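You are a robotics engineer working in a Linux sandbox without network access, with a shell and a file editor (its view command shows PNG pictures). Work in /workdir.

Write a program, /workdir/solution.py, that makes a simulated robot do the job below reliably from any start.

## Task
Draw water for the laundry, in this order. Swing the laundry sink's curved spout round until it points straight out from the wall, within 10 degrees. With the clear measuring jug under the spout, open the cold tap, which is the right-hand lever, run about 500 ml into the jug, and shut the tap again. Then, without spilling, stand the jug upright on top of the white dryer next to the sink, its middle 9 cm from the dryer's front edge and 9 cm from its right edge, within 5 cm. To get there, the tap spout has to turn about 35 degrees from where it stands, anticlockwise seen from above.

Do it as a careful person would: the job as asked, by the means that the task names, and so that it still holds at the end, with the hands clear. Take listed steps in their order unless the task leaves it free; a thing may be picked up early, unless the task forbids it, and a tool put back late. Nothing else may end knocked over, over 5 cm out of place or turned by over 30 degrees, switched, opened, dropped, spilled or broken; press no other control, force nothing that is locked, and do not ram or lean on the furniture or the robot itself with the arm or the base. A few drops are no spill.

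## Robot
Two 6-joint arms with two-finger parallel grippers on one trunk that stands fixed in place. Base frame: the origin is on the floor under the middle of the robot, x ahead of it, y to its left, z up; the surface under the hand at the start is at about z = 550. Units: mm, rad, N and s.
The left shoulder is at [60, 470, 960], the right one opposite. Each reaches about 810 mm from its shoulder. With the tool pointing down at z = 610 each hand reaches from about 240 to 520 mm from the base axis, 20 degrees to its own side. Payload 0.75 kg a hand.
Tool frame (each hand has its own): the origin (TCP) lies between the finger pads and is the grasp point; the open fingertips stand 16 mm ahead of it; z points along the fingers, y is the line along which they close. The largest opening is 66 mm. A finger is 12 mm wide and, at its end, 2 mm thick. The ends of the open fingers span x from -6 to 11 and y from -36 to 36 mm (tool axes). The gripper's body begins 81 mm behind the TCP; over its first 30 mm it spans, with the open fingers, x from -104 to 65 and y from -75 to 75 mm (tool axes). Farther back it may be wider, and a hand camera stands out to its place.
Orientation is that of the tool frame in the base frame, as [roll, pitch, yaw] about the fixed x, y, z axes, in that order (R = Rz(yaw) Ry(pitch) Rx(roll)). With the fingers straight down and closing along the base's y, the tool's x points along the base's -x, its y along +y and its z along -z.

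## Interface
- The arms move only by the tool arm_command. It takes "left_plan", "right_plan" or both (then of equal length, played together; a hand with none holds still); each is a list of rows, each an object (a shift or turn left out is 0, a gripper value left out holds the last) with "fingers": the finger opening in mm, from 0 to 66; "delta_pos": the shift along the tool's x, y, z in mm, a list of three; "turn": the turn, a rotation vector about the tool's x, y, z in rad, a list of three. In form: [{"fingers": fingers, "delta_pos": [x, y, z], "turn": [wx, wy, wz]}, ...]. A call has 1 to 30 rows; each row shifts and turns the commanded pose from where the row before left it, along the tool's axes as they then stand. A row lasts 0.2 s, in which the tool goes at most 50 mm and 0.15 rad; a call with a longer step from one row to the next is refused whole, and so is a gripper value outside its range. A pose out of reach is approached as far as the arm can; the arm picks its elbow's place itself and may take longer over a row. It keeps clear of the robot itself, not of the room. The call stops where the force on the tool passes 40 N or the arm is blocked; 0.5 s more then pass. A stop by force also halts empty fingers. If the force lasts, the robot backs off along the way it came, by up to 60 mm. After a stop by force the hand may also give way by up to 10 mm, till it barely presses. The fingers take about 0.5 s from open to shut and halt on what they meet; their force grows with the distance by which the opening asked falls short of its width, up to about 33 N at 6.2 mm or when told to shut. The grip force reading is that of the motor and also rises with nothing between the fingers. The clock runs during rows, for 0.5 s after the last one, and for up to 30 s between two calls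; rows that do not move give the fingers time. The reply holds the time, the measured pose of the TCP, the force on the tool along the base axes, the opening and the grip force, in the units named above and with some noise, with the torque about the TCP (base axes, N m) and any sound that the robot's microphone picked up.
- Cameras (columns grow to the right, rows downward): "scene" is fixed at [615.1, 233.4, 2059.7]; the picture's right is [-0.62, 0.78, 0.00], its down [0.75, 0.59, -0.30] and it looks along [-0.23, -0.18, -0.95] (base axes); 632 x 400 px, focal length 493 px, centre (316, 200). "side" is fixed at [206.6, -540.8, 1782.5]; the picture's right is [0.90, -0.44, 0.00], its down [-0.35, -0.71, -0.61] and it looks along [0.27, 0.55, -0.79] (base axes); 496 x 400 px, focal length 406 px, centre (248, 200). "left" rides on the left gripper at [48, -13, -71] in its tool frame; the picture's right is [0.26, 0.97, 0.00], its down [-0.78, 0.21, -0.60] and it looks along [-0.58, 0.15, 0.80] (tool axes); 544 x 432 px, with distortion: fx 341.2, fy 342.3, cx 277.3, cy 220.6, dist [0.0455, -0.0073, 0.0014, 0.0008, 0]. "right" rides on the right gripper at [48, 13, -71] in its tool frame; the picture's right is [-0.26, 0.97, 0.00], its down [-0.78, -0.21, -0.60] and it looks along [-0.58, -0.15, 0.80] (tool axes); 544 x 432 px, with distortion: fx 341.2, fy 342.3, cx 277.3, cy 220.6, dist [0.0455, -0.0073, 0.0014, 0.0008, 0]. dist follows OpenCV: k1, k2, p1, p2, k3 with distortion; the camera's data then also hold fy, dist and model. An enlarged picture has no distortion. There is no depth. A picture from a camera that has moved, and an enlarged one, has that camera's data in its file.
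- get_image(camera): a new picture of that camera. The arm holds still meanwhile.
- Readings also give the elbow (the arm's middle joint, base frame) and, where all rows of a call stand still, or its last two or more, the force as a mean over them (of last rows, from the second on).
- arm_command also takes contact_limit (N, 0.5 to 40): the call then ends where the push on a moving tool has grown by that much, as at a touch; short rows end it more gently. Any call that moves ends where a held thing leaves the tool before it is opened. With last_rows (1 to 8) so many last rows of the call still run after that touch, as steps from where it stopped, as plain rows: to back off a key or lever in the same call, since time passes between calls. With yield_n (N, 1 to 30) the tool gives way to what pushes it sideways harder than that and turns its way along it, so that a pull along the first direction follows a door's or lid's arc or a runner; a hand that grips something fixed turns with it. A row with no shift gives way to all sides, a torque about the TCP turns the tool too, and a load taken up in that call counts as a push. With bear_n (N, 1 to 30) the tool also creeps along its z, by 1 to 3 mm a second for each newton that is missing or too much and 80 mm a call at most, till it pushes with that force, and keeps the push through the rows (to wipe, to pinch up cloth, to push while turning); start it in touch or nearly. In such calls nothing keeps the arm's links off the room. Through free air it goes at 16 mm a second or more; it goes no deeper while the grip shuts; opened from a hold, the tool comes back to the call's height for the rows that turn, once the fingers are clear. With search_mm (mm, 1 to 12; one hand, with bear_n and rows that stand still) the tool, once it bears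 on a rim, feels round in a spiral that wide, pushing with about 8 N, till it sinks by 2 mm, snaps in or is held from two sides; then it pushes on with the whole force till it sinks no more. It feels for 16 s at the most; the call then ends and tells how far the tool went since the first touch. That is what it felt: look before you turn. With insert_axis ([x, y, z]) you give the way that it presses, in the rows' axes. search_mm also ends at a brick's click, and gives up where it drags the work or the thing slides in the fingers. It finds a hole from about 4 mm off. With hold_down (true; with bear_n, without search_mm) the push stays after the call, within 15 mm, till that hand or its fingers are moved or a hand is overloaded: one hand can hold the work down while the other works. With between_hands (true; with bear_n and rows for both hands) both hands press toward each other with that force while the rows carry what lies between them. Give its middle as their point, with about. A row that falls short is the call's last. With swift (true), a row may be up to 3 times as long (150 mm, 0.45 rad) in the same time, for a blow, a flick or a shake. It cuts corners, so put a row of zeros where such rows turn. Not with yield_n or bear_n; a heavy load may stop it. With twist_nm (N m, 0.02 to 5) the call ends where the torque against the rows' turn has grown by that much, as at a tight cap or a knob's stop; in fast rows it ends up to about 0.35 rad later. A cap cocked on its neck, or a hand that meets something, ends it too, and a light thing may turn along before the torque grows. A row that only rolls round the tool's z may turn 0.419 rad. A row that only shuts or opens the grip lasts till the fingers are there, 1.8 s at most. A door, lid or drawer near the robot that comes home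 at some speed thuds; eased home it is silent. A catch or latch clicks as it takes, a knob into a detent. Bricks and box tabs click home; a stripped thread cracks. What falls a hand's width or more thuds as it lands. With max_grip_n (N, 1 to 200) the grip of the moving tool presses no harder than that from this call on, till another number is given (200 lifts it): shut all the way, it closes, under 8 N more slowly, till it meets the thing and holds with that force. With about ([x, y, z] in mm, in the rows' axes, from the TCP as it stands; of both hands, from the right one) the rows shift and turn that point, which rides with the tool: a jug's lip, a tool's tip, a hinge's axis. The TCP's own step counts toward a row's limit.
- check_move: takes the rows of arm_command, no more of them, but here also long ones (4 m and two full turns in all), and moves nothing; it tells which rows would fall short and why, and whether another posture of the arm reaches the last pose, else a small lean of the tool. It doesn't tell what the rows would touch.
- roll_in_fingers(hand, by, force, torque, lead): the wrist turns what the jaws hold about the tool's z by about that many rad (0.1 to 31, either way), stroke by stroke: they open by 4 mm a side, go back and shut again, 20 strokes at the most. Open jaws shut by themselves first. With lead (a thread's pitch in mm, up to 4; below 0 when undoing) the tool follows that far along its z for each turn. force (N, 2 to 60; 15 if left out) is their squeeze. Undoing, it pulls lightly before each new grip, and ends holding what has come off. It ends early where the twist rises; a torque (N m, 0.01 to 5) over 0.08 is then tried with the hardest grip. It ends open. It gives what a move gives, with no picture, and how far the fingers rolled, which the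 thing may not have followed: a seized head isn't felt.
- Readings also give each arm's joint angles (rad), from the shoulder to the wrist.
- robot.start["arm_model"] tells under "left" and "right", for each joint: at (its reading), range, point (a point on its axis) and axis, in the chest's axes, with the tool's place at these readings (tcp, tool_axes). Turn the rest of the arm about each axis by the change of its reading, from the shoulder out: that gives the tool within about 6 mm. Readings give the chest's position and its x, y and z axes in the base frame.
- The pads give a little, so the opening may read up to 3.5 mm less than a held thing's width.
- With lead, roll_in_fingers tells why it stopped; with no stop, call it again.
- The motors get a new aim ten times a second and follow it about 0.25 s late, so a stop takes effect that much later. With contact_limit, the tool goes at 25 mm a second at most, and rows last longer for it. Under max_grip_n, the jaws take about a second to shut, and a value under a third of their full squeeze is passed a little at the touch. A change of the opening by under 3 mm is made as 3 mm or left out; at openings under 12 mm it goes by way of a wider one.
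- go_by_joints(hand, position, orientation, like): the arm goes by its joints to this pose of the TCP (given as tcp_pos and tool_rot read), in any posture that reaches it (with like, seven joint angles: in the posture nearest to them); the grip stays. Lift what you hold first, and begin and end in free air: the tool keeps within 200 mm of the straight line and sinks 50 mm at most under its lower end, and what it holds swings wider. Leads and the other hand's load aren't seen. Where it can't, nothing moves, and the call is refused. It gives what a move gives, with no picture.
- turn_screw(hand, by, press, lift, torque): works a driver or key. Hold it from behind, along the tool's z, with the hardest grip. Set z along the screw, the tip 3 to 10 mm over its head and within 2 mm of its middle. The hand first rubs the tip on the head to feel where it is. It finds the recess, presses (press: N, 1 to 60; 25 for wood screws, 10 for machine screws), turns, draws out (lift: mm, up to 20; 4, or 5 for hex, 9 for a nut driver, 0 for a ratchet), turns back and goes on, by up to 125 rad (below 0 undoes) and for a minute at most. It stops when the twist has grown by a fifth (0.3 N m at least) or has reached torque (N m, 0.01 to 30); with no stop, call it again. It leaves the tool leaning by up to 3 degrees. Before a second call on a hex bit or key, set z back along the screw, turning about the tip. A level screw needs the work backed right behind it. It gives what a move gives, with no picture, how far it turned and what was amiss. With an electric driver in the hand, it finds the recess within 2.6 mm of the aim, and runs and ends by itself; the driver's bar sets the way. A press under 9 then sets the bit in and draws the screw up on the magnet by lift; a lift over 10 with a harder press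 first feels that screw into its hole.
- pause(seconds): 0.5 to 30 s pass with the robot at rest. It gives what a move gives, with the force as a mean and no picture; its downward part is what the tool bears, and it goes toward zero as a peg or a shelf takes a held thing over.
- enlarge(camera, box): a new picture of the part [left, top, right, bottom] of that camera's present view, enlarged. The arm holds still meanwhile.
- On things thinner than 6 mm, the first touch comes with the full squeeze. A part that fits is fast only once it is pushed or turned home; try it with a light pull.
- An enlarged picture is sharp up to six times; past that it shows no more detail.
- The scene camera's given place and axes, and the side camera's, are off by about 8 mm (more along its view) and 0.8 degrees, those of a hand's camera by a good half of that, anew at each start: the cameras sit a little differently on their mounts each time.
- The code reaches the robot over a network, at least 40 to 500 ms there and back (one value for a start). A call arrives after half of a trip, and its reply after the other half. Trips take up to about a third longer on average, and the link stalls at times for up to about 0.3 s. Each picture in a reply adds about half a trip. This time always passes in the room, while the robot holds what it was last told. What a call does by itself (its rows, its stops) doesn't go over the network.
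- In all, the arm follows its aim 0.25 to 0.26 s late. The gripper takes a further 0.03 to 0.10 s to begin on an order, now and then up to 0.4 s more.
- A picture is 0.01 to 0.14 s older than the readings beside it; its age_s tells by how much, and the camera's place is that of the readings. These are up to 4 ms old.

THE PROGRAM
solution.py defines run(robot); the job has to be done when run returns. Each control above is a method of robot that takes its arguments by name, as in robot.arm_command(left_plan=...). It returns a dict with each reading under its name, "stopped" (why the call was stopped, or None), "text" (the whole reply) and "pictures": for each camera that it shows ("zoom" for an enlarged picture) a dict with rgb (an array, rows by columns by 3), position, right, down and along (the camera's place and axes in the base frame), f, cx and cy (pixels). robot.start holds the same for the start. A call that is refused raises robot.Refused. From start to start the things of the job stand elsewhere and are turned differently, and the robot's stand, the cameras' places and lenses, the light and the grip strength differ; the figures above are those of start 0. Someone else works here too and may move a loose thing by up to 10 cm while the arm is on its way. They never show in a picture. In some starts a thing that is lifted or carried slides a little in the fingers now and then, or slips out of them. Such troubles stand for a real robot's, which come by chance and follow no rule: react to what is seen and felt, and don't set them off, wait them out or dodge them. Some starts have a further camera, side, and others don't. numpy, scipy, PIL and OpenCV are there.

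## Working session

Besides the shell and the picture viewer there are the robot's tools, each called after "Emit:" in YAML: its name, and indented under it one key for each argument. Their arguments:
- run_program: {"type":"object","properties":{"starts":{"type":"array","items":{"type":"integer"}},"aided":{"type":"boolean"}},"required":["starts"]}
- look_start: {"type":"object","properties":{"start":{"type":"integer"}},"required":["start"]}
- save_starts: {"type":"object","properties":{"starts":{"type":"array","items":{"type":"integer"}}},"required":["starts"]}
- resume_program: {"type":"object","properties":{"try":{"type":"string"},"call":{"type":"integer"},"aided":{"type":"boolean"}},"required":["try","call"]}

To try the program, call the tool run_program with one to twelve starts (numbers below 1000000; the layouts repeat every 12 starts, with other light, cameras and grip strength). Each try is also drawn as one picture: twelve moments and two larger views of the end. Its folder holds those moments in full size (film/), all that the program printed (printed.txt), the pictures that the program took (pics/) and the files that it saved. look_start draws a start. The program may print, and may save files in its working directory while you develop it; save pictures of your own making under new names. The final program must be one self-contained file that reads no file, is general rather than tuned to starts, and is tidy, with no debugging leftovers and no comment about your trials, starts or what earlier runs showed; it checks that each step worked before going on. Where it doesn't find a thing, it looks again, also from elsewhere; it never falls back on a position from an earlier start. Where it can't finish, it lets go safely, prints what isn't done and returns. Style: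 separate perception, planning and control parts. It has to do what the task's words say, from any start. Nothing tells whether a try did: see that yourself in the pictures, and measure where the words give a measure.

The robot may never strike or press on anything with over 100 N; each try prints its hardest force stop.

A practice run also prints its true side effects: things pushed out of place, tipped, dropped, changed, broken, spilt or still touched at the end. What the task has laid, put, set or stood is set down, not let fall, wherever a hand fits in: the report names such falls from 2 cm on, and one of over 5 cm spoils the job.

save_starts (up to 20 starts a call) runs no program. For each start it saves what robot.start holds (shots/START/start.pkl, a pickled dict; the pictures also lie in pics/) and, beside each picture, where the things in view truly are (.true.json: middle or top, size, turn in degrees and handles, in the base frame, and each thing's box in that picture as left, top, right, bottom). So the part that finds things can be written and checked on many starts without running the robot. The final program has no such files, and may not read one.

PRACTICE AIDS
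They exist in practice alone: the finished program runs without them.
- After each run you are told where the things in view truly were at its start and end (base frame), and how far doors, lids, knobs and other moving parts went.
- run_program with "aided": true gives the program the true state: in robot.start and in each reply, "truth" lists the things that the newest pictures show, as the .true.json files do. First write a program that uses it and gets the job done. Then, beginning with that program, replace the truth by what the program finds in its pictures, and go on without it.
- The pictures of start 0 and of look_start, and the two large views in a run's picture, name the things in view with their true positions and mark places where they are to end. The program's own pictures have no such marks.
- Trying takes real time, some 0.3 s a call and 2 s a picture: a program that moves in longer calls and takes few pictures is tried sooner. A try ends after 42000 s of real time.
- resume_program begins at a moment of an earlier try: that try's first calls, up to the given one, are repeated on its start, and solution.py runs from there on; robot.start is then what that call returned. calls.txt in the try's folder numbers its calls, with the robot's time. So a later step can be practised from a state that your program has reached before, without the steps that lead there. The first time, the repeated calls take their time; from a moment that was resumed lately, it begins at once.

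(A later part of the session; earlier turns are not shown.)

View /workdir/dev/m.png

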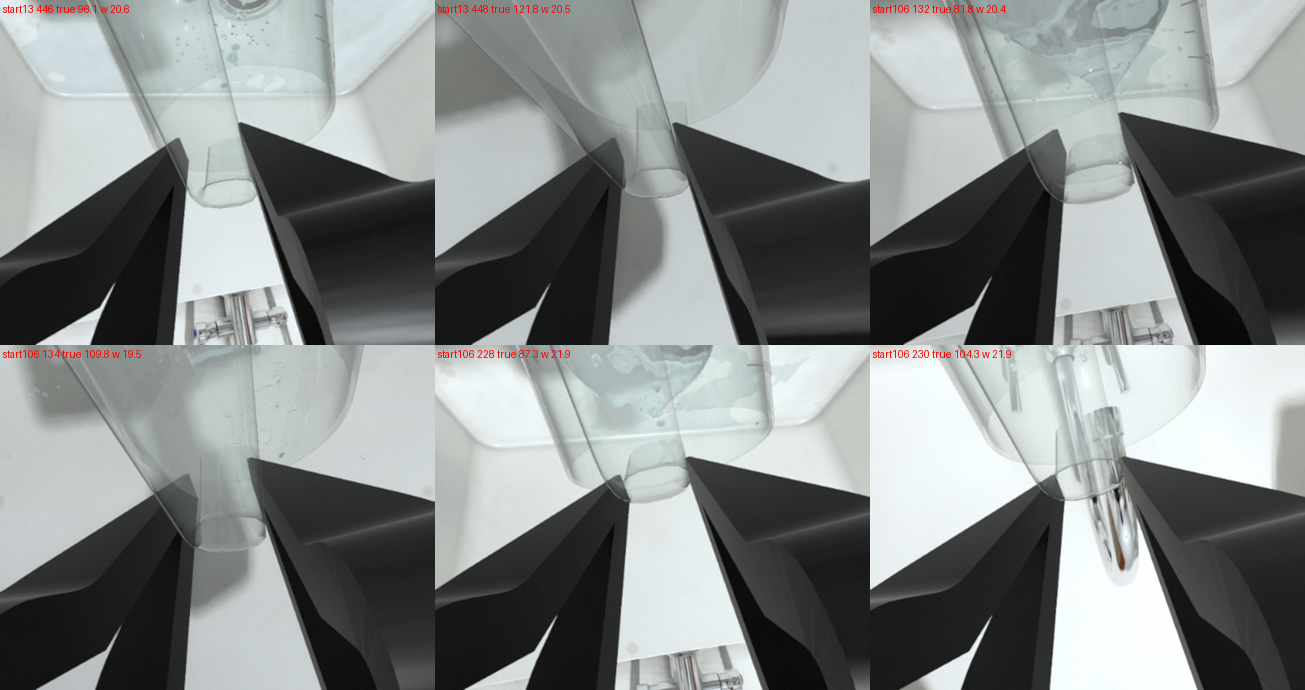

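```bash
cd /workdir; ls dev dev/src; wc -l dev/src/*.py; cat dev/src/00_head.py dev/src/10_geometry.py dev/src/20_vision.py
```

```text
dev:
__pycache__
arm.py
brief.py
build.py
cam.py
data.py
dryers.py
exp.json
fake.py
fault.txt
final.py
final_v1.py
fitsink.py
hooks.py
ident.py
jug.pkl
kin.py
lib.py
m.png
m_left.png
m_right.png
m_scene.png
m_side.png
mont.py
reg.pkl
right2.png
scene2.png
seats.py
side2.png
sinkfit.pkl
src
src_v1
src_v2
src_v3
summ.py
t1.py
t10.py
t11.py
t12.py
t13.py
t14.py
t15.py
t16.py
t17.py
t18.py
t19.py
t2.py
t20.py
t21.py
t22.py
t23.py
t24.py
t25.py
t26.py
t27.py
t28.py
t29.py
t3.py
t30.py
t31.py
t4.py
t5.py
t6.py
t7.py
t8.py
t9.py
tilt.txt
vis.py
x_data.py
x_exp.py
x_fault.py
x_full.py
x_hold.py
x_hold2.py
x_hook.py

dev/src:
00_head.py
10_geometry.py
20_vision.py
30_things.py
40_eyes.py
45_planning.py
50_control.py
60_job.py
   15 dev/src/00_head.py
  135 dev/src/10_geometry.py
  206 dev/src/20_vision.py
  332 dev/src/30_things.py
  148 dev/src/40_eyes.py
  142 dev/src/45_planning.py
  154 dev/src/50_control.py
  490 dev/src/60_job.py
 1622 total
"""Draw half a litre of cold water into the measuring jug and stand the jug on the dryer.

Lengths are in mm, angles in rad, and places in the robot's base frame unless said otherwise.
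"""

from contextlib import contextmanager, suppress

import cv2
import numpy as np
from numpy import radians
from scipy.spatial.transform import Rotation
from scipy.stats import theilslopes

VOLUME = 500.0              # ml
SPOT_FROM_EDGES = 90.0      # of the jug's middle, from the dryer's front and right edges
# --------------------------------------------------------------------------------------
# Geometry
# --------------------------------------------------------------------------------------

UP = np.array([0.0, 0.0, 1.0])
FINGERTIP = 16.0            # ahead of the TCP


class Failure(Exception):
    """A step of the job that cannot be finished."""


def unit(vector):
    vector = np.asarray(vector, float)
    return vector / np.linalg.norm(vector, axis=-1, keepdims=True)


def wrap(angle):
    return (angle + np.pi) % (2 * np.pi) - np.pi


def rot_x(angle):
    c, s = np.cos(angle), np.sin(angle)
    return np.array([[1, 0, 0], [0, c, -s], [0, s, c]])


def rot_y(angle):
    c, s = np.cos(angle), np.sin(angle)
    return np.array([[c, 0, s], [0, 1, 0], [-s, 0, c]])


def rot_z(angle):
    c, s = np.cos(angle), np.sin(angle)
    return np.array([[c, -s, 0], [s, c, 0], [0, 0, 1]])


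def from_rotvec(vector):
    return Rotation.from_rotvec(vector).as_matrix()


def to_rotvec(matrix):
    return Rotation.from_matrix(matrix).as_rotvec()


def tool_axes(heading, tilt, roll=0.0):
    """Fingers leaning by `tilt` from straight down toward `heading`."""
    return rot_z(heading) @ rot_y(np.pi - tilt) @ rot_z(roll)


def bearing(vector):
    return np.arctan2(vector[1], vector[0])


class Frame:
    """An upright frame: a place and a turn about the vertical."""

    def __init__(self, x, y, yaw=0.0, z=0.0):
        self.origin = np.array([x, y, z], float)
        self.yaw = float(wrap(yaw))
        self.axes = rot_z(yaw)

    def to_base(self, points):
        return np.asarray(points, float) @ self.axes.T + self.origin

    def to_local(self, points):
        return (np.asarray(points, float) - self.origin) @ self.axes

    def vector(self):
        return np.array([self.origin[0], self.origin[1], self.yaw])


class Chain:
    """Kinematics of one arm: waist, shoulder and elbow, then a roll-pitch-roll wrist."""

    JOINTS = [0, 1, 3, 4, 5, 6]

    def __init__(self, start, hand):
        model = start["arm_model"][hand]
        at = np.array(model["at"])[self.JOINTS]
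        points = np.array(model["point"])[self.JOINTS]
        self.sense = np.sign(model["axis"][0][2])
        self.limits = np.array(model["range"])[self.JOINTS]
        self.shoulder = points[1] + start["chest position"]
        self.upper = (points[2] - points[1]) @ rot_z(self.sense * at[0]) @ rot_y(at[1])
        self.forearm = np.linalg.norm(points[4] - points[2])
        self.hand = np.linalg.norm(model["tcp"] - points[4])

    def links(self, q):
        """Elbow, wrist, TCP, the tool's axes and the six joint axes."""
        waist = rot_z(self.sense * q[0])
        fore = waist @ rot_y(q[1] + q[2])
        rolled = fore @ rot_z(self.sense * q[3])
        axes = rolled @ rot_y(q[4]) @ rot_z(self.sense * q[5])
        elbow = self.shoulder + waist @ rot_y(q[1]) @ self.upper
        wrist = elbow + self.forearm * fore[:, 2]
        joint_axes = np.array([self.sense * UP, waist[:, 1], waist[:, 1],
                               self.sense * fore[:, 2], rolled[:, 1], self.sense * axes[:, 2]])
        return elbow, wrist, wrist + self.hand * axes[:, 2], axes, joint_axes

    def pose(self, q):
        return self.links(q)[2:4]

    def jacobian(self, q, point):
        """Shift of a point that rides on the tool, and the tool's turn, per joint."""
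        elbow, wrist, _, _, joint_axes = self.links(q)
        pivots = np.array([self.shoulder, self.shoulder, elbow, wrist, wrist, wrist])
        return np.vstack([np.cross(joint_axes, point - pivots).T, joint_axes.T])

    def stretch(self, position, axes):
        """Distance from the shoulder to the wrist."""
        return np.linalg.norm(position - self.hand * axes[:, 2] - self.shoulder)

    def solve(self, position, axes, near=None):
        """Elbow-up joints for a pose, the wrist nearest to `near`; None if out of reach."""
        reach = position - self.hand * axes[:, 2] - self.shoulder
        span, upper = np.linalg.norm(reach), np.linalg.norm(self.upper)
        cosine = (span ** 2 - upper ** 2 - self.forearm ** 2) / (2 * upper * self.forearm)
        if abs(cosine) >= 1:
            return None
        bend = np.arccos(cosine)
        lean = np.arccos(reach[2] / span) - np.arctan2(self.forearm * np.sin(bend),
                                                       upper + self.forearm * cosine)
        crank = np.arctan2(self.upper[0], self.upper[2])
        wrist = (rot_z(bearing(reach)) @ rot_y(lean + bend)).T @ axes
        near = np.zeros(6) if near is None else near
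        options = []
        for side in (1, -1):
            pitch = side * np.arccos(np.clip(wrist[2, 2], -1, 1))
            roll = bearing(side * wrist[:, 2]) if abs(pitch) > 1e-3 else self.sense * near[3]
            twist = bearing(((rot_z(roll) @ rot_y(pitch)).T @ wrist)[:, 0])
            q = np.array([bearing(reach), lean - crank, bend + crank, roll, pitch, twist])
            q[[0, 3, 5]] *= self.sense
            if np.all((q > self.limits[:, 0] + 0.04) & (q < self.limits[:, 1] - 0.04)):
                options.append(q)
        return min(options, key=lambda q: np.abs(q - near)[3:].sum(), default=None)
# --------------------------------------------------------------------------------------
# Perception: matching outlines to pictures
# --------------------------------------------------------------------------------------

class Outline:
    """Points on edges, with their tangents.

    `light` is 1 where the picture is brighter to the left of the tangent, -1 where it is
    darker there, and 0 where it may be either, or a thin line.
    """

    def __init__(self, points, tangents, light=0):
        self.points = np.asarray(points, float)
        self.tangents = np.asarray(tangents, float)
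        self.light = np.zeros(len(self.points)) + light

    @classmethod
    def path(cls, corners, spacing, light=0):
        corners = np.asarray(corners, float)
        steps = np.diff(corners, axis=0)
        run = np.r_[0, np.cumsum(np.linalg.norm(steps, axis=1))]
        count = max(1, round(run[-1] / spacing))
        at = (np.arange(count) + 0.5) * run[-1] / count
        points = np.column_stack([np.interp(at, run, axis) for axis in corners.T])
        return cls(points, unit(steps[np.searchsorted(run, at) - 1]), light)

    def __add__(self, other):
        return Outline(np.vstack([self.points, other.points]),
                       np.vstack([self.tangents, other.tangents]),
                       np.r_[self.light, other.light])

    def only(self, keep):
        return Outline(self.points[keep], self.tangents[keep], self.light[keep])

    def placed(self, origin, axes):
        return Outline(self.points @ axes.T + origin, self.tangents @ axes.T, self.light)


def arc(x, y, z, radius, first=0.0, last=2 * np.pi, count=49):
    angles = np.linspace(first, last, count)
    return np.column_stack([x + radius * np.cos(angles), y + radius * np.sin(angles),
                            np.full(count, z)])


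def tube(corners, eye, spacing, half_width, half_depth, light=0):
    """The two sides of a bent tube as an eye sees them; its width lies along y."""
    core = Outline.path(corners, spacing)
    across = unit(np.cross(core.tangents, core.points - eye))
    deep = unit(np.cross(core.tangents, [0, 1, 0]))
    wide = np.cross(deep, core.tangents)
    a, b = (half * np.sum(across * axis, axis=1, keepdims=True)
            for half, axis in ((half_width, wide), (half_depth, deep)))
    side = (half_width * a * wide + half_depth * b * deep) / np.hypot(a, b)
    return (Outline(core.points + side, core.tangents, light)
            + Outline(core.points - side, core.tangents, -light))


class View:
    """A picture, freed of distortion, with its camera's pose and its edges."""

    def __init__(self, picture):
        self.position = np.array(picture["position"], float)
        left, _, right = np.linalg.svd(
            np.column_stack([picture["right"], picture["down"], picture["along"]]))
        self.axes = left @ right
        self.focal = np.array([picture["f"], picture.get("fy", picture["f"])])
        self.centre = np.array([picture["cx"], picture["cy"]]) - 0.5
        self.rgb = np.asarray(picture["rgb"])
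        self.size = np.array(self.rgb.shape[1::-1])
        if "dist" in picture:
            lens = np.diag(np.r_[self.focal, 1])
            lens[:2, 2] = self.centre
            maps = cv2.initUndistortRectifyMap(lens, np.array(picture["dist"], float), None, lens,
                                               tuple(self.size.tolist()), cv2.CV_32FC1)
            self.rgb = cv2.remap(self.rgb, *maps, cv2.INTER_CUBIC, borderMode=cv2.BORDER_REPLICATE)
        self.grey = np.log(self.rgb.astype(np.float32).mean(axis=2) + 30)
        self.free = np.ones(self.grey.shape, np.float32)
        self.match = 0.0
        self._edges = {}

    def edges(self, blur=0.0):
        """Per pixel: the way the brightness rises, and the lie of fine lines as a double angle.

        Both level off at 1, so that the faint edges of clear plastic count as much as bold ones.
        """
        if 0.0 not in self._edges:
            sharp = smooth(self.grey, 0.9)
            rise_y, rise_x = np.gradient(sharp)
            rise = np.dstack([rise_x, rise_y]) / (np.hypot(rise_x, rise_y) + 0.02)[..., None]
            dy, dx = np.gradient(sharp - smooth(self.grey, 2.5))
            xx, yy, xy = (smooth(product, 1.3) for product in (dx * dx, dy * dy, dx * dy))
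            grain = np.percentile(xx + yy, 35) + 2e-8
            lines = np.dstack([xx - yy, 2 * xy]) / (xx + yy + 5 * grain)[..., None]
            self._edges[0.0] = np.dstack([rise, lines]) * self.free[..., None]
        if blur not in self._edges:
            self._edges[blur] = smooth(self._edges[0.0], blur)
        return self._edges[blur]

    def tint(self):
        """Per pixel: green over red, which water raises."""
        red, green, _ = np.moveaxis(np.log(smooth(self.rgb.astype(np.float32), 1.2) + 4), 2, 0)
        return green - red

    def move(self, error):
        self.position = self.position + error[:3]
        self.axes = from_rotvec(error[3:]) @ self.axes

    def hide(self, corners):
        """Leave out what a convex shape in the room covers."""
        hull = cv2.convexHull(np.round(self.project(corners)).astype(np.int32))
        self.free = cv2.fillPoly(self.free.copy(), [hull], 0)
        self._edges = {}
        return self

    def project(self, points):
        local = (np.asarray(points, float) - self.position) @ self.axes
        return self.centre + self.focal * local[..., :2] / np.maximum(local[..., 2:], 1.0)

    def shows(self, points):
        return sample(self.free, self.project(points)) > 0.5

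    def trace(self, points, tangents):
        """Pixels of edge points, and the direction to their left in the picture."""
        pixels = self.project(points)
        ahead = self.project(points + tangents) - pixels
        return pixels, unit(ahead[..., ::-1] * [1, -1] + 1e-9)

    def evidence(self, pixels, normals, light=0, blur=0.0):
        """How well an edge shows at these pixels, from -1 to 1."""
        field = sample(self.edges(blur), pixels)
        x, y = normals[..., 0], normals[..., 1]
        return np.where(light, light * (field[..., 0] * x + field[..., 1] * y),
                        field[..., 2] * (x * x - y * y) + field[..., 3] * 2 * x * y)

    def score(self, outline, blur=0.0):
        pixels, normals = self.trace(outline.points, outline.tangents)
        return self.evidence(pixels, normals, outline.light, blur).mean()


def smooth(image, sigma):
    return cv2.GaussianBlur(image, (0, 0), sigma)


def sample(image, pixels):
    """Values between the pixels; zero outside the picture."""
    spots = np.clip(pixels, -9, 9999).astype(np.float32)
    rows = spots.reshape(-1, spots.shape[-2] if spots.ndim > 1 else 1, 2)
    values = cv2.remap(image, rows, None, cv2.INTER_LINEAR)
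    return values.reshape(spots.shape[:-1] + image.shape[2:])


def grid(*axes):
    return np.stack(np.meshgrid(*axes, indexing="ij"), axis=-1).reshape(-1, len(axes))


def span(half, step):
    return np.arange(-(half // step), half // step + 1) * step


def scan(view, outline, origins, axes, blur):
    """Mean evidence for an outline at each of many placements."""
    scores = []
    for first in range(0, len(origins), 1000):
        turned = np.swapaxes(axes[first:first + 1000], 1, 2)
        points = outline.points @ turned + origins[first:first + 1000, None]
        scores.append(view.evidence(*view.trace(points, outline.tangents @ turned),
                                    blur=blur).mean(axis=1))
    return np.concatenate(scores)


def refine(model, start, mean, covariance, reaches=(5, 4, 3, 2, 2)):
    """Draw outlines onto the nearest edges, under a Gaussian prior on their parameters.

    `model(parameters, guess)` lists pairs of view and outline, where `guess` settles which
    points are in sight. Returns the parameters, their covariance and the mean evidence.
    """
    best, prior = np.array(start, float), np.linalg.inv(covariance)
    nudges = np.diag(np.sqrt(np.diag(covariance)) * 1e-3)
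    for reach in reaches:
        shifts = np.arange(-reach, reach + 0.01, 0.25)
        slopes, gaps, trust, shown = [], [], [], []
        nudged = [model(best + nudge, best) for nudge in nudges]
        for index, (view, outline) in enumerate(model(best, best)):
            if not len(outline.points):
                continue
            pixels, normals = view.trace(outline.points, outline.tangents)
            profile = view.evidence(pixels[:, None] + shifts[:, None] * normals[:, None],
                                    normals[:, None], outline.light[:, None])
            peak = (profile - 0.1 * (shifts / reach) ** 2).argmax(axis=1)
            strength = profile[np.arange(len(peak)), peak]
            moved = [pairs[index][1].points for pairs in nudged]
            slopes.append(np.sum((view.project(moved) - pixels) * normals, axis=2).T)
            gaps.append(shifts[peak])
            trust.append(np.clip(strength - 0.1, 0, 0.5) * (np.abs(shifts[peak]) < reach))
            shown.append(profile[:, np.abs(shifts) <= 1].max(axis=1))
        if not gaps:
            return best, covariance, 0.0
        slopes = np.vstack(slopes) / np.diag(nudges)
        gaps, trust, step = np.concatenate(gaps), np.concatenate(trust), np.zeros(len(best))
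        for _ in range(4):
            weights = trust / (1 + ((gaps - slopes @ step) / (0.4 * reach)) ** 2) ** 2
            information = slopes.T * weights @ slopes + prior
            step = np.linalg.solve(information, slopes.T * weights @ gaps + prior @ (mean - best))
        best = best + step
    shown = np.concatenate(shown)
    return best, np.linalg.inv(information), shown.sum() / (len(shown) + 8)
```

```bash
cd /workdir; cat dev/src/30_things.py
```

```text
# --------------------------------------------------------------------------------------
# Perception: the things of the job
# --------------------------------------------------------------------------------------

class Sink(Frame):
    """The sink, as a frame under the tap's pivot with x toward the wall."""

    FLOOR, RIM = 551.0, 860.0
    FRONT, BACK, SIDE, WALL = -545.0, -54.7, 280.4, 8.5     # outside of the rim, its width
    FLOOR_FRONT, FLOOR_BACK, FLOOR_SIDE = -505.0, -87.0, 255.0
    LEDGE_BACK, LEDGE_SIDE = 52.0, 277.6
    DRAIN = np.array([-269.0, 0.0, 552.0])
    SPOUT_REACH, SPOUT_KNEE, OUTLET = 190.0, 1114.0, 1061.0
    LEVER_HUB, LEVER_LENGTH = 910.0, 87.0

    @classmethod
    def outline(cls):
        def rim(inset):
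            corners = [(cls.BACK - 38, cls.SIDE - 38), (cls.FRONT + 38, cls.SIDE - 38),
                       (cls.FRONT + 38, 38 - cls.SIDE), (cls.BACK - 38, 38 - cls.SIDE)]
            return np.vstack([arc(x, y, cls.RIM, 38 - inset, i * np.pi / 2, (i + 1) * np.pi / 2, 7)
                              for i, (x, y) in enumerate(corners)])

        inner = rim(cls.WALL)
        ledge = [[x, y * cls.LEDGE_SIDE, cls.RIM] for x, y in
                 ((-42, -1), (cls.LEDGE_BACK, -1), (cls.LEDGE_BACK, 1), (-42, 1))]
        return (Outline.path(rim(0), 16, 1) + Outline.path(np.vstack([inner, inner[0]]), 16, -1)
                + Outline.path(ledge, 16, 1) + Outline.path(arc(*cls.DRAIN, 30.2), 6, -1)
                + Outline.path(arc(*cls.DRAIN, 20.4), 8, 1))

    def in_sight(self, eye, points):
        """Which points the sink's own walls do not hide from an eye."""
        eye, points = self.to_local(eye), self.to_local(points)
        low = points[:, 2] < self.RIM - 20
        if eye[2] < self.RIM + 20:
            return low
        share = (self.RIM - points[:, 2:]) / (eye[2] - points[:, 2:])
        x, y, _ = (points + share * (eye - points)).T
        return ~low | ((x > self.FRONT + self.WALL) & (x < self.BACK)
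                       & (np.abs(y) < self.SIDE - self.WALL))

    def landmarks(self, eye):
        outline = self.outline().placed(self.origin, self.axes)
        return outline.only(self.in_sight(eye, outline.points))

    def drain_disc(self):
        return self.to_base(arc(*self.DRAIN, 47))

    def clearance(self, points):
        """The least gap between points and the sink's inner walls."""
        x, y, z = self.to_local(points).T
        front, back, side = (np.interp(z, [self.FLOOR, self.RIM], limits) for limits in (
            (self.FLOOR_FRONT, self.FRONT + self.WALL), (self.FLOOR_BACK, self.BACK - self.WALL),
            (self.FLOOR_SIDE, self.SIDE - self.WALL)))
        return np.min([x - front, back - x, side - np.abs(y)])

    def spout_point(self, angle, height):
        """On the line through the outlet; the angle is 0 when the spout points straight out."""
        return self.to_base(rot_z(angle) @ [-self.SPOUT_REACH, 0, height])

    def spout_angle_at(self, point):
        return bearing(-self.to_local(point))

    def spout_outline(self, eye, angle):
        bend = self.SPOUT_REACH / 2
        arch = arc(-bend, self.SPOUT_KNEE, 0, bend, 0.6, np.pi, 20)[:, [0, 2, 1]]
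        axes = self.axes @ rot_z(angle)
        return tube(np.vstack([arch, [-self.SPOUT_REACH, 0, self.OUTLET]]),
                    (eye - self.origin) @ axes, 8, 10.5, 10.5).placed(self.origin, axes)

    def lever_point(self, angle, radius):
        """On the cold lever, which is shut at angle 0 and opens away from the wall."""
        return self.to_base([-radius * np.sin(angle), -60.7 - 0.184 * radius,
                             self.LEVER_HUB + radius * np.cos(angle)])

    def lever_angle_at(self, point):
        x, _, z = self.to_local(point)
        return np.arctan2(-x, z - self.LEVER_HUB)

    def lever_outline(self, eye, angle):
        ends = [self.lever_point(angle, radius) for radius in (25, self.LEVER_LENGTH - 2)]
        return tube(ends, eye, 3, 5, 5)


def find_angle(view, outline_at, angles, blur):
    """The angle at which a turning part shows best, and how well."""
    scores = [view.score(outline_at(view.position, angle), blur) for angle in angles]
    return angles[np.argmax(scores)], max(scores)


def find_upright(view, outline, xs, ys, yaws, blur):
    """The places of a grid where an outline shows best, the best first."""
    places = grid(xs, ys, yaws)
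    scores = scan(view, outline, places * [1, 1, 0], from_rotvec(places * [0, 0, 1]), blur)
    return places[np.argsort(-scores)]


def find_sink(picture):
    """The sink in the picture of a fixed camera, with the quality of the match."""
    view, outline = View(picture), Sink.outline()
    sparse = outline.only(np.arange(len(outline.points)) % 2 == 0)
    rough = find_upright(view, sparse, 800 + span(160, 10), -250 + span(250, 10),
                         span(radians(16), radians(2)), 2.0)[0]

    def model(place, guess):
        frame, guessed = Sink(*place), Sink(*guess)
        points = guessed.to_base(outline.points)
        keep = view.shows(points) & guessed.in_sight(view.position, points)
        return [(view, outline.only(keep).placed(frame.origin, frame.axes))]

    place, _, match = refine(model, rough, rough, np.diag([15, 15, radians(2)]) ** 2)
    return Sink(*place), match


class Jug(Frame):
    """The jug, as a frame in the middle of its base with x toward its handle."""

    HEIGHT, TOP_RADIUS, FOOT_RADIUS, WALL, BOTTOM = 145.5, 59.7, 50.0, 2.5, 4.0
    LIP, LIP_WIDTH = 12.0, 0.31
    HANDLE = np.array([[62, 0, 134], [84, 0, 134], [92, 0, 130], [96, 0, 121], [94, 0, 36]])
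    SCALE = np.array([5.5, 22.5, 38.1, 53.7, 68.4, 82.5, 96.2, 109.7, 122.5])
    VOLUMES = 125.0 * np.arange(len(SCALE))     # ml at these marks
    MIDDLE = 13.5                               # from the axis, if the handle counts too

    @classmethod
    def radius(cls, height):
        return cls.FOOT_RADIUS + (cls.TOP_RADIUS - cls.FOOT_RADIUS) * height / cls.HEIGHT

    @staticmethod
    def weight(volume):
        return 1.3 + 0.00981 * volume

    @classmethod
    def body(cls, eye, lip=0.0):
        rim = arc(0, 0, cls.HEIGHT, cls.TOP_RADIUS, count=97)
        bulge = lip * np.exp(-(np.linspace(-np.pi, np.pi, 97) / cls.LIP_WIDTH) ** 2)
        rim[:, :2] *= 1 + bulge[:, None] / cls.TOP_RADIUS
        outline = Outline.path(rim, 6) + Outline.path(arc(0, 0, cls.BOTTOM, cls.FOOT_RADIUS), 9)
        half = np.arccos(min(cls.radius(eye[2]) / np.hypot(*eye[:2]), 1.0))
        for angle in bearing(eye) + np.array([half, -half]):
            ends = np.array([[cls.radius(height), 0, height] for height in (10.0, 130.0)])
            outline += Outline.path(ends @ rot_z(angle).T, 8)
        return outline

    @classmethod
    def from_handle(cls, eye):
        """What an eye close behind the handle sees."""
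        body = cls.body(eye, cls.LIP)
        root = arc(0, 0, 0, 1, count=25)[:, [2, 0, 1]] * [0, 11, 4.3] + [58.5, 0, 132]
        return (body.only(body.points[:, 2] > 2 * cls.BOTTOM) + Outline.path(root, 2.5)
                + tube(cls.HANDLE[-2:] - [1, 0, 0], eye, 5, 11.3, 4.5))

    def outline(self, eye):
        eye = self.to_local(eye)
        outline = self.body(eye, self.LIP) + tube(self.HANDLE, eye, 6, 12, 4.5)
        for index, height in enumerate(self.SCALE[1:]):
            ends = radians([-111, -94 if index % 2 else -102])
            outline += Outline.path(arc(0, 0, height, self.radius(height), *ends, 4), 4)
        return outline.placed(self.origin, self.axes)


def fit_jug(views, jug, reaches=(7, 5, 4, 3, 2)):
    """Refine a jug's place; returns it with the match in the parts that are in sight."""
    height = jug.origin[2]

    def model(place, guess):
        return [(view, Jug(*place, height).outline(view.position).only(
            view.shows(Jug(*guess, height).outline(view.position).points))) for view in views]

    place, _, match = refine(model, jug.vector(), jug.vector(),
                             np.diag([6, 6, radians(8)]) ** 2, reaches)
    return Jug(*place, height), match


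def jug_score(views, jug, blur):
    return np.mean([view.score(jug.outline(view.position), blur) for view in views])


def find_jug(views, middle, half):
    """The upright jug within `half` of a point of the surface it stands on, and its score."""
    places = middle + grid(span(half, 3.0), span(half, 3.0), [0.0])
    scores = np.zeros(len(places))
    blurs = [1.5 * view.focal[0] / np.linalg.norm(middle - view.position) for view in views]
    for view, blur in zip(views, blurs):
        eye = view.position - middle
        body = Jug.body(np.array([np.hypot(*eye[:2]), 0, eye[2]]))
        facing = np.outer(bearing((view.position - places).T), UP)
        scores += scan(view, body, places, from_rotvec(facing), blur)
    found = []
    for _ in range(3):
        x, y, z = place = places[scores.argmax()]
        scores[np.linalg.norm(places - place, axis=1) < 12] = -np.inf
        turned = [Jug(x, y, yaw, z) for yaw in radians(np.arange(0, 360, 4))]
        jug = max(turned, key=lambda jug: jug_score(views, jug, np.mean(blurs)))
        found.append(fit_jug(views, jug)[0])
    return max(((jug, jug_score(views, jug, 0.0)) for jug in found), key=lambda pair: pair[1])


def water_in(view, jug):
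    """Millilitres in the jug, from the blue-green disc of the water's surface; 0 if none shows."""
    heights, tint = np.arange(Jug.BOTTOM, Jug.HEIGHT - 5, 0.5), view.tint()

    def round_edge(margin):
        rings = [arc(0, 0, height, Jug.radius(height) - Jug.WALL + margin) for height in heights]
        return sample(tint, view.project(jug.to_base(rings)))

    contrast = np.clip(round_edge(-3) - round_edge(3), -0.05, 0.05).mean(axis=1)
    if contrast.max() < 0.015:
        return 0.0
    return np.interp(heights[contrast.argmax()], Jug.SCALE, Jug.VOLUMES)


class Seat:
    """How the hand sits on the jug: across its handle, with the fingertips propped on its wall.

    `tilt` is the angle between the fingers and the jug's axis, `height` that of the fingertips.
    The rest is the small play of the jug between the fingers.
    """

    TILT, HEIGHT = radians(34), 61.0        # steep enough to stay firm if the handle slides a bit
    REACH = 39.0                # from the wall out to the pinch on the handle
    PLAY = np.array([radians(3), 3.0, 2.0, 2.0, radians(1.5), radians(2)])

    def __init__(self, tilt=TILT, height=HEIGHT, gap=0.0, side=0.0, roll=0.0, yaw=0.0):
        self.tilt, self.height = tilt, height
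        axes = rot_z(yaw) @ rot_x(roll) @ tool_axes(np.pi, tilt)
        tips = np.array([Jug.radius(height) - 1 + gap, side, height])
        self.hold = tips - FINGERTIP * axes[:, 2], axes

    def jug_pose(self, tool):
        axes = tool[1] @ self.hold[1].T
        return tool[0] - axes @ self.hold[0], axes

    def slide(self):
        """How far the jug has moved in the fingers from a fresh grip."""
        return max(80 * (self.tilt - self.TILT), self.height - self.HEIGHT)


def find_seat(view, tool, opening, volume, last):
    """The hand's seat on the jug, from its own camera.

    The water's edge, which stays level, tells how far the jug has sunk in the fingers; the
    jug's outline tells how much of that is tilt. It takes clear evidence to leave `last`, and
    more if the jug would have risen, or done anything but swing about the pinch.
    """
    finger = np.array([[-3, -1, 17], [10, -1, 17], [-3, 3, 17], [10, 3, 17],
                       [-26, 2, -55], [24, 2, -55], [-26, 42, -55], [24, 42, -55]])
    for side in (1, -1):
        view.hide((finger + [0, opening / 2, 0]) * [1, side, 1] @ tool[1].T + tool[0])
    level = np.interp(volume, Jug.VOLUMES, Jug.SCALE)
    water = Outline.path(arc(0, 0, 0, Jug.radius(level) - Jug.WALL), 4)
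    origin, axes = last.jug_pose(tool)
    body, tint = Jug.from_handle((view.position - origin) @ axes), view.tint()

    def outline(seat):
        origin, axes = Seat(*seat).jug_pose(tool)
        return body.placed(origin, axes) + water.placed(origin + level * axes[:, 2], np.eye(3))

    def model(seat, guess):
        return [(view, outline(seat).only(view.shows(outline(guess).points)))]

    def scores_of(seats, blur):
        origins, axes = map(np.array, zip(*(Seat(*seat).jug_pose(tool) for seat in seats)))
        pixels, inward = view.trace(water.points + (origins + level * axes[:, :, 2])[:, None],
                                    water.tangents)
        inside, outside = pixels + inward, pixels - 6 * inward
        seen = (sample(view.free, inside) > 0.9) & (sample(view.free, outside) > 0.9)
        contrast = np.clip((sample(tint, inside) - sample(tint, outside)) / 0.04, -1, 1)
        edge = (view.evidence(pixels, inward, blur=blur) + 0.5 * contrast * seen).mean(axis=1)
        turned, sunk = Jug.FOOT_RADIUS * (seats[:, 0] - last.tilt), seats[:, 1] - last.height
        crept = sunk + Seat.REACH * (1 / np.tan(seats[:, 0]) - 1 / np.tan(last.tilt))
        unlikely = (np.tanh(np.hypot(turned, sunk) / 14) + (crept / 12) ** 2
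                    + np.tanh(np.maximum(-turned - sunk - 4, 0) / 8))
        return scan(view, body, origins, axes, blur) + 0.6 * edge - 0.055 * unlikely

    seats = grid(radians(np.arange(30, 100, 2.0)), np.arange(55, 132, 1.5))
    scores, starts = scores_of(seats, 2.5), [[last.tilt, last.height]]
    for _ in range(6):
        starts.append(seats[scores.argmax()])
        scores[np.all(np.abs(seats - starts[-1]) < [radians(5), 5], axis=1)] = -np.inf
    found = np.array([refine(model, start, start, np.diag(Seat.PLAY ** 2), (9, 6, 4, 3, 2))[0]
                      for start in np.pad(starts, ((0, 0), (0, 4)))])
    scores = scores_of(found, 0.0)
    DBG[:]=zip(scores,found)  # dev
    find_seat.score = scores.max()  # dev
    return Seat(*found[scores.argmax(), :2])
DBG=[]  # dev


class Dryer(Frame):
    """The dryer, as a frame in the front right corner of its top."""

    TOP = 850.0
    EDGES = (Outline.path([[0, 420, 0], [0, 10, 0]], 10, 1)
             + Outline.path([[10, 0, 0], [480, 0, 0]], 10, 1))

    def outline(self):
        return self.EDGES.placed(self.origin, self.axes)

    def asked_spot(self):
        return self.to_base([SPOT_FROM_EDGES, SPOT_FROM_EDGES, 0])


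def find_dryer(view, sink):
    """The dryer to the left of the sink, with the quality of the match.

    Its front shows many edges side by side; that of the top is the one with none just inside it.
    """
    xs, ys = Sink.FRONT + span(100, 2.0), Sink.SIDE + 140 + span(110, 2.0)
    corners = sink.to_base(grid(xs, ys, [Dryer.TOP]))
    candidates = []
    for yaw in sink.yaw + span(radians(6), radians(0.5)):
        edges = Dryer(0, 0, yaw).outline()
        shown = view.evidence(*view.trace(edges.points + corners[:, None], edges.tangents),
                              edges.light).reshape(len(xs), len(ys), -1)
        scores = 0.0
        for axis in (0, 1):
            edge = shown[..., np.abs(edges.tangents[:, axis]) < 0.5].mean(axis=2)
            inside = np.max([np.roll(edge, -steps, axis) for steps in range(3, 13)], axis=0)
            scores = scores + (edge - 1.5 * np.maximum(inside, 0)) / 2
        candidates.append((scores.max(), *corners[scores.argmax(), :2], yaw))
    match, *place = max(candidates)
    return Dryer(*place, Dryer.TOP), match


def clutter(view, dryer, spots, radius):
    """For each spot on the dryer, the share of the top round it that shows texture or edges."""
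    detail = np.abs(smooth(view.grey, 1.0) - smooth(view.grey, 2.0))
    disc = grid(span(radius, 3.0), span(radius, 3.0), [0.0])
    points = spots[:, None] + disc[np.linalg.norm(disc, axis=1) < radius]
    inland = dryer.to_local(points)[..., :2].min(axis=2) > 20
    return (inland & (sample(detail, view.project(points)) > 0.012)).mean(axis=1)
```

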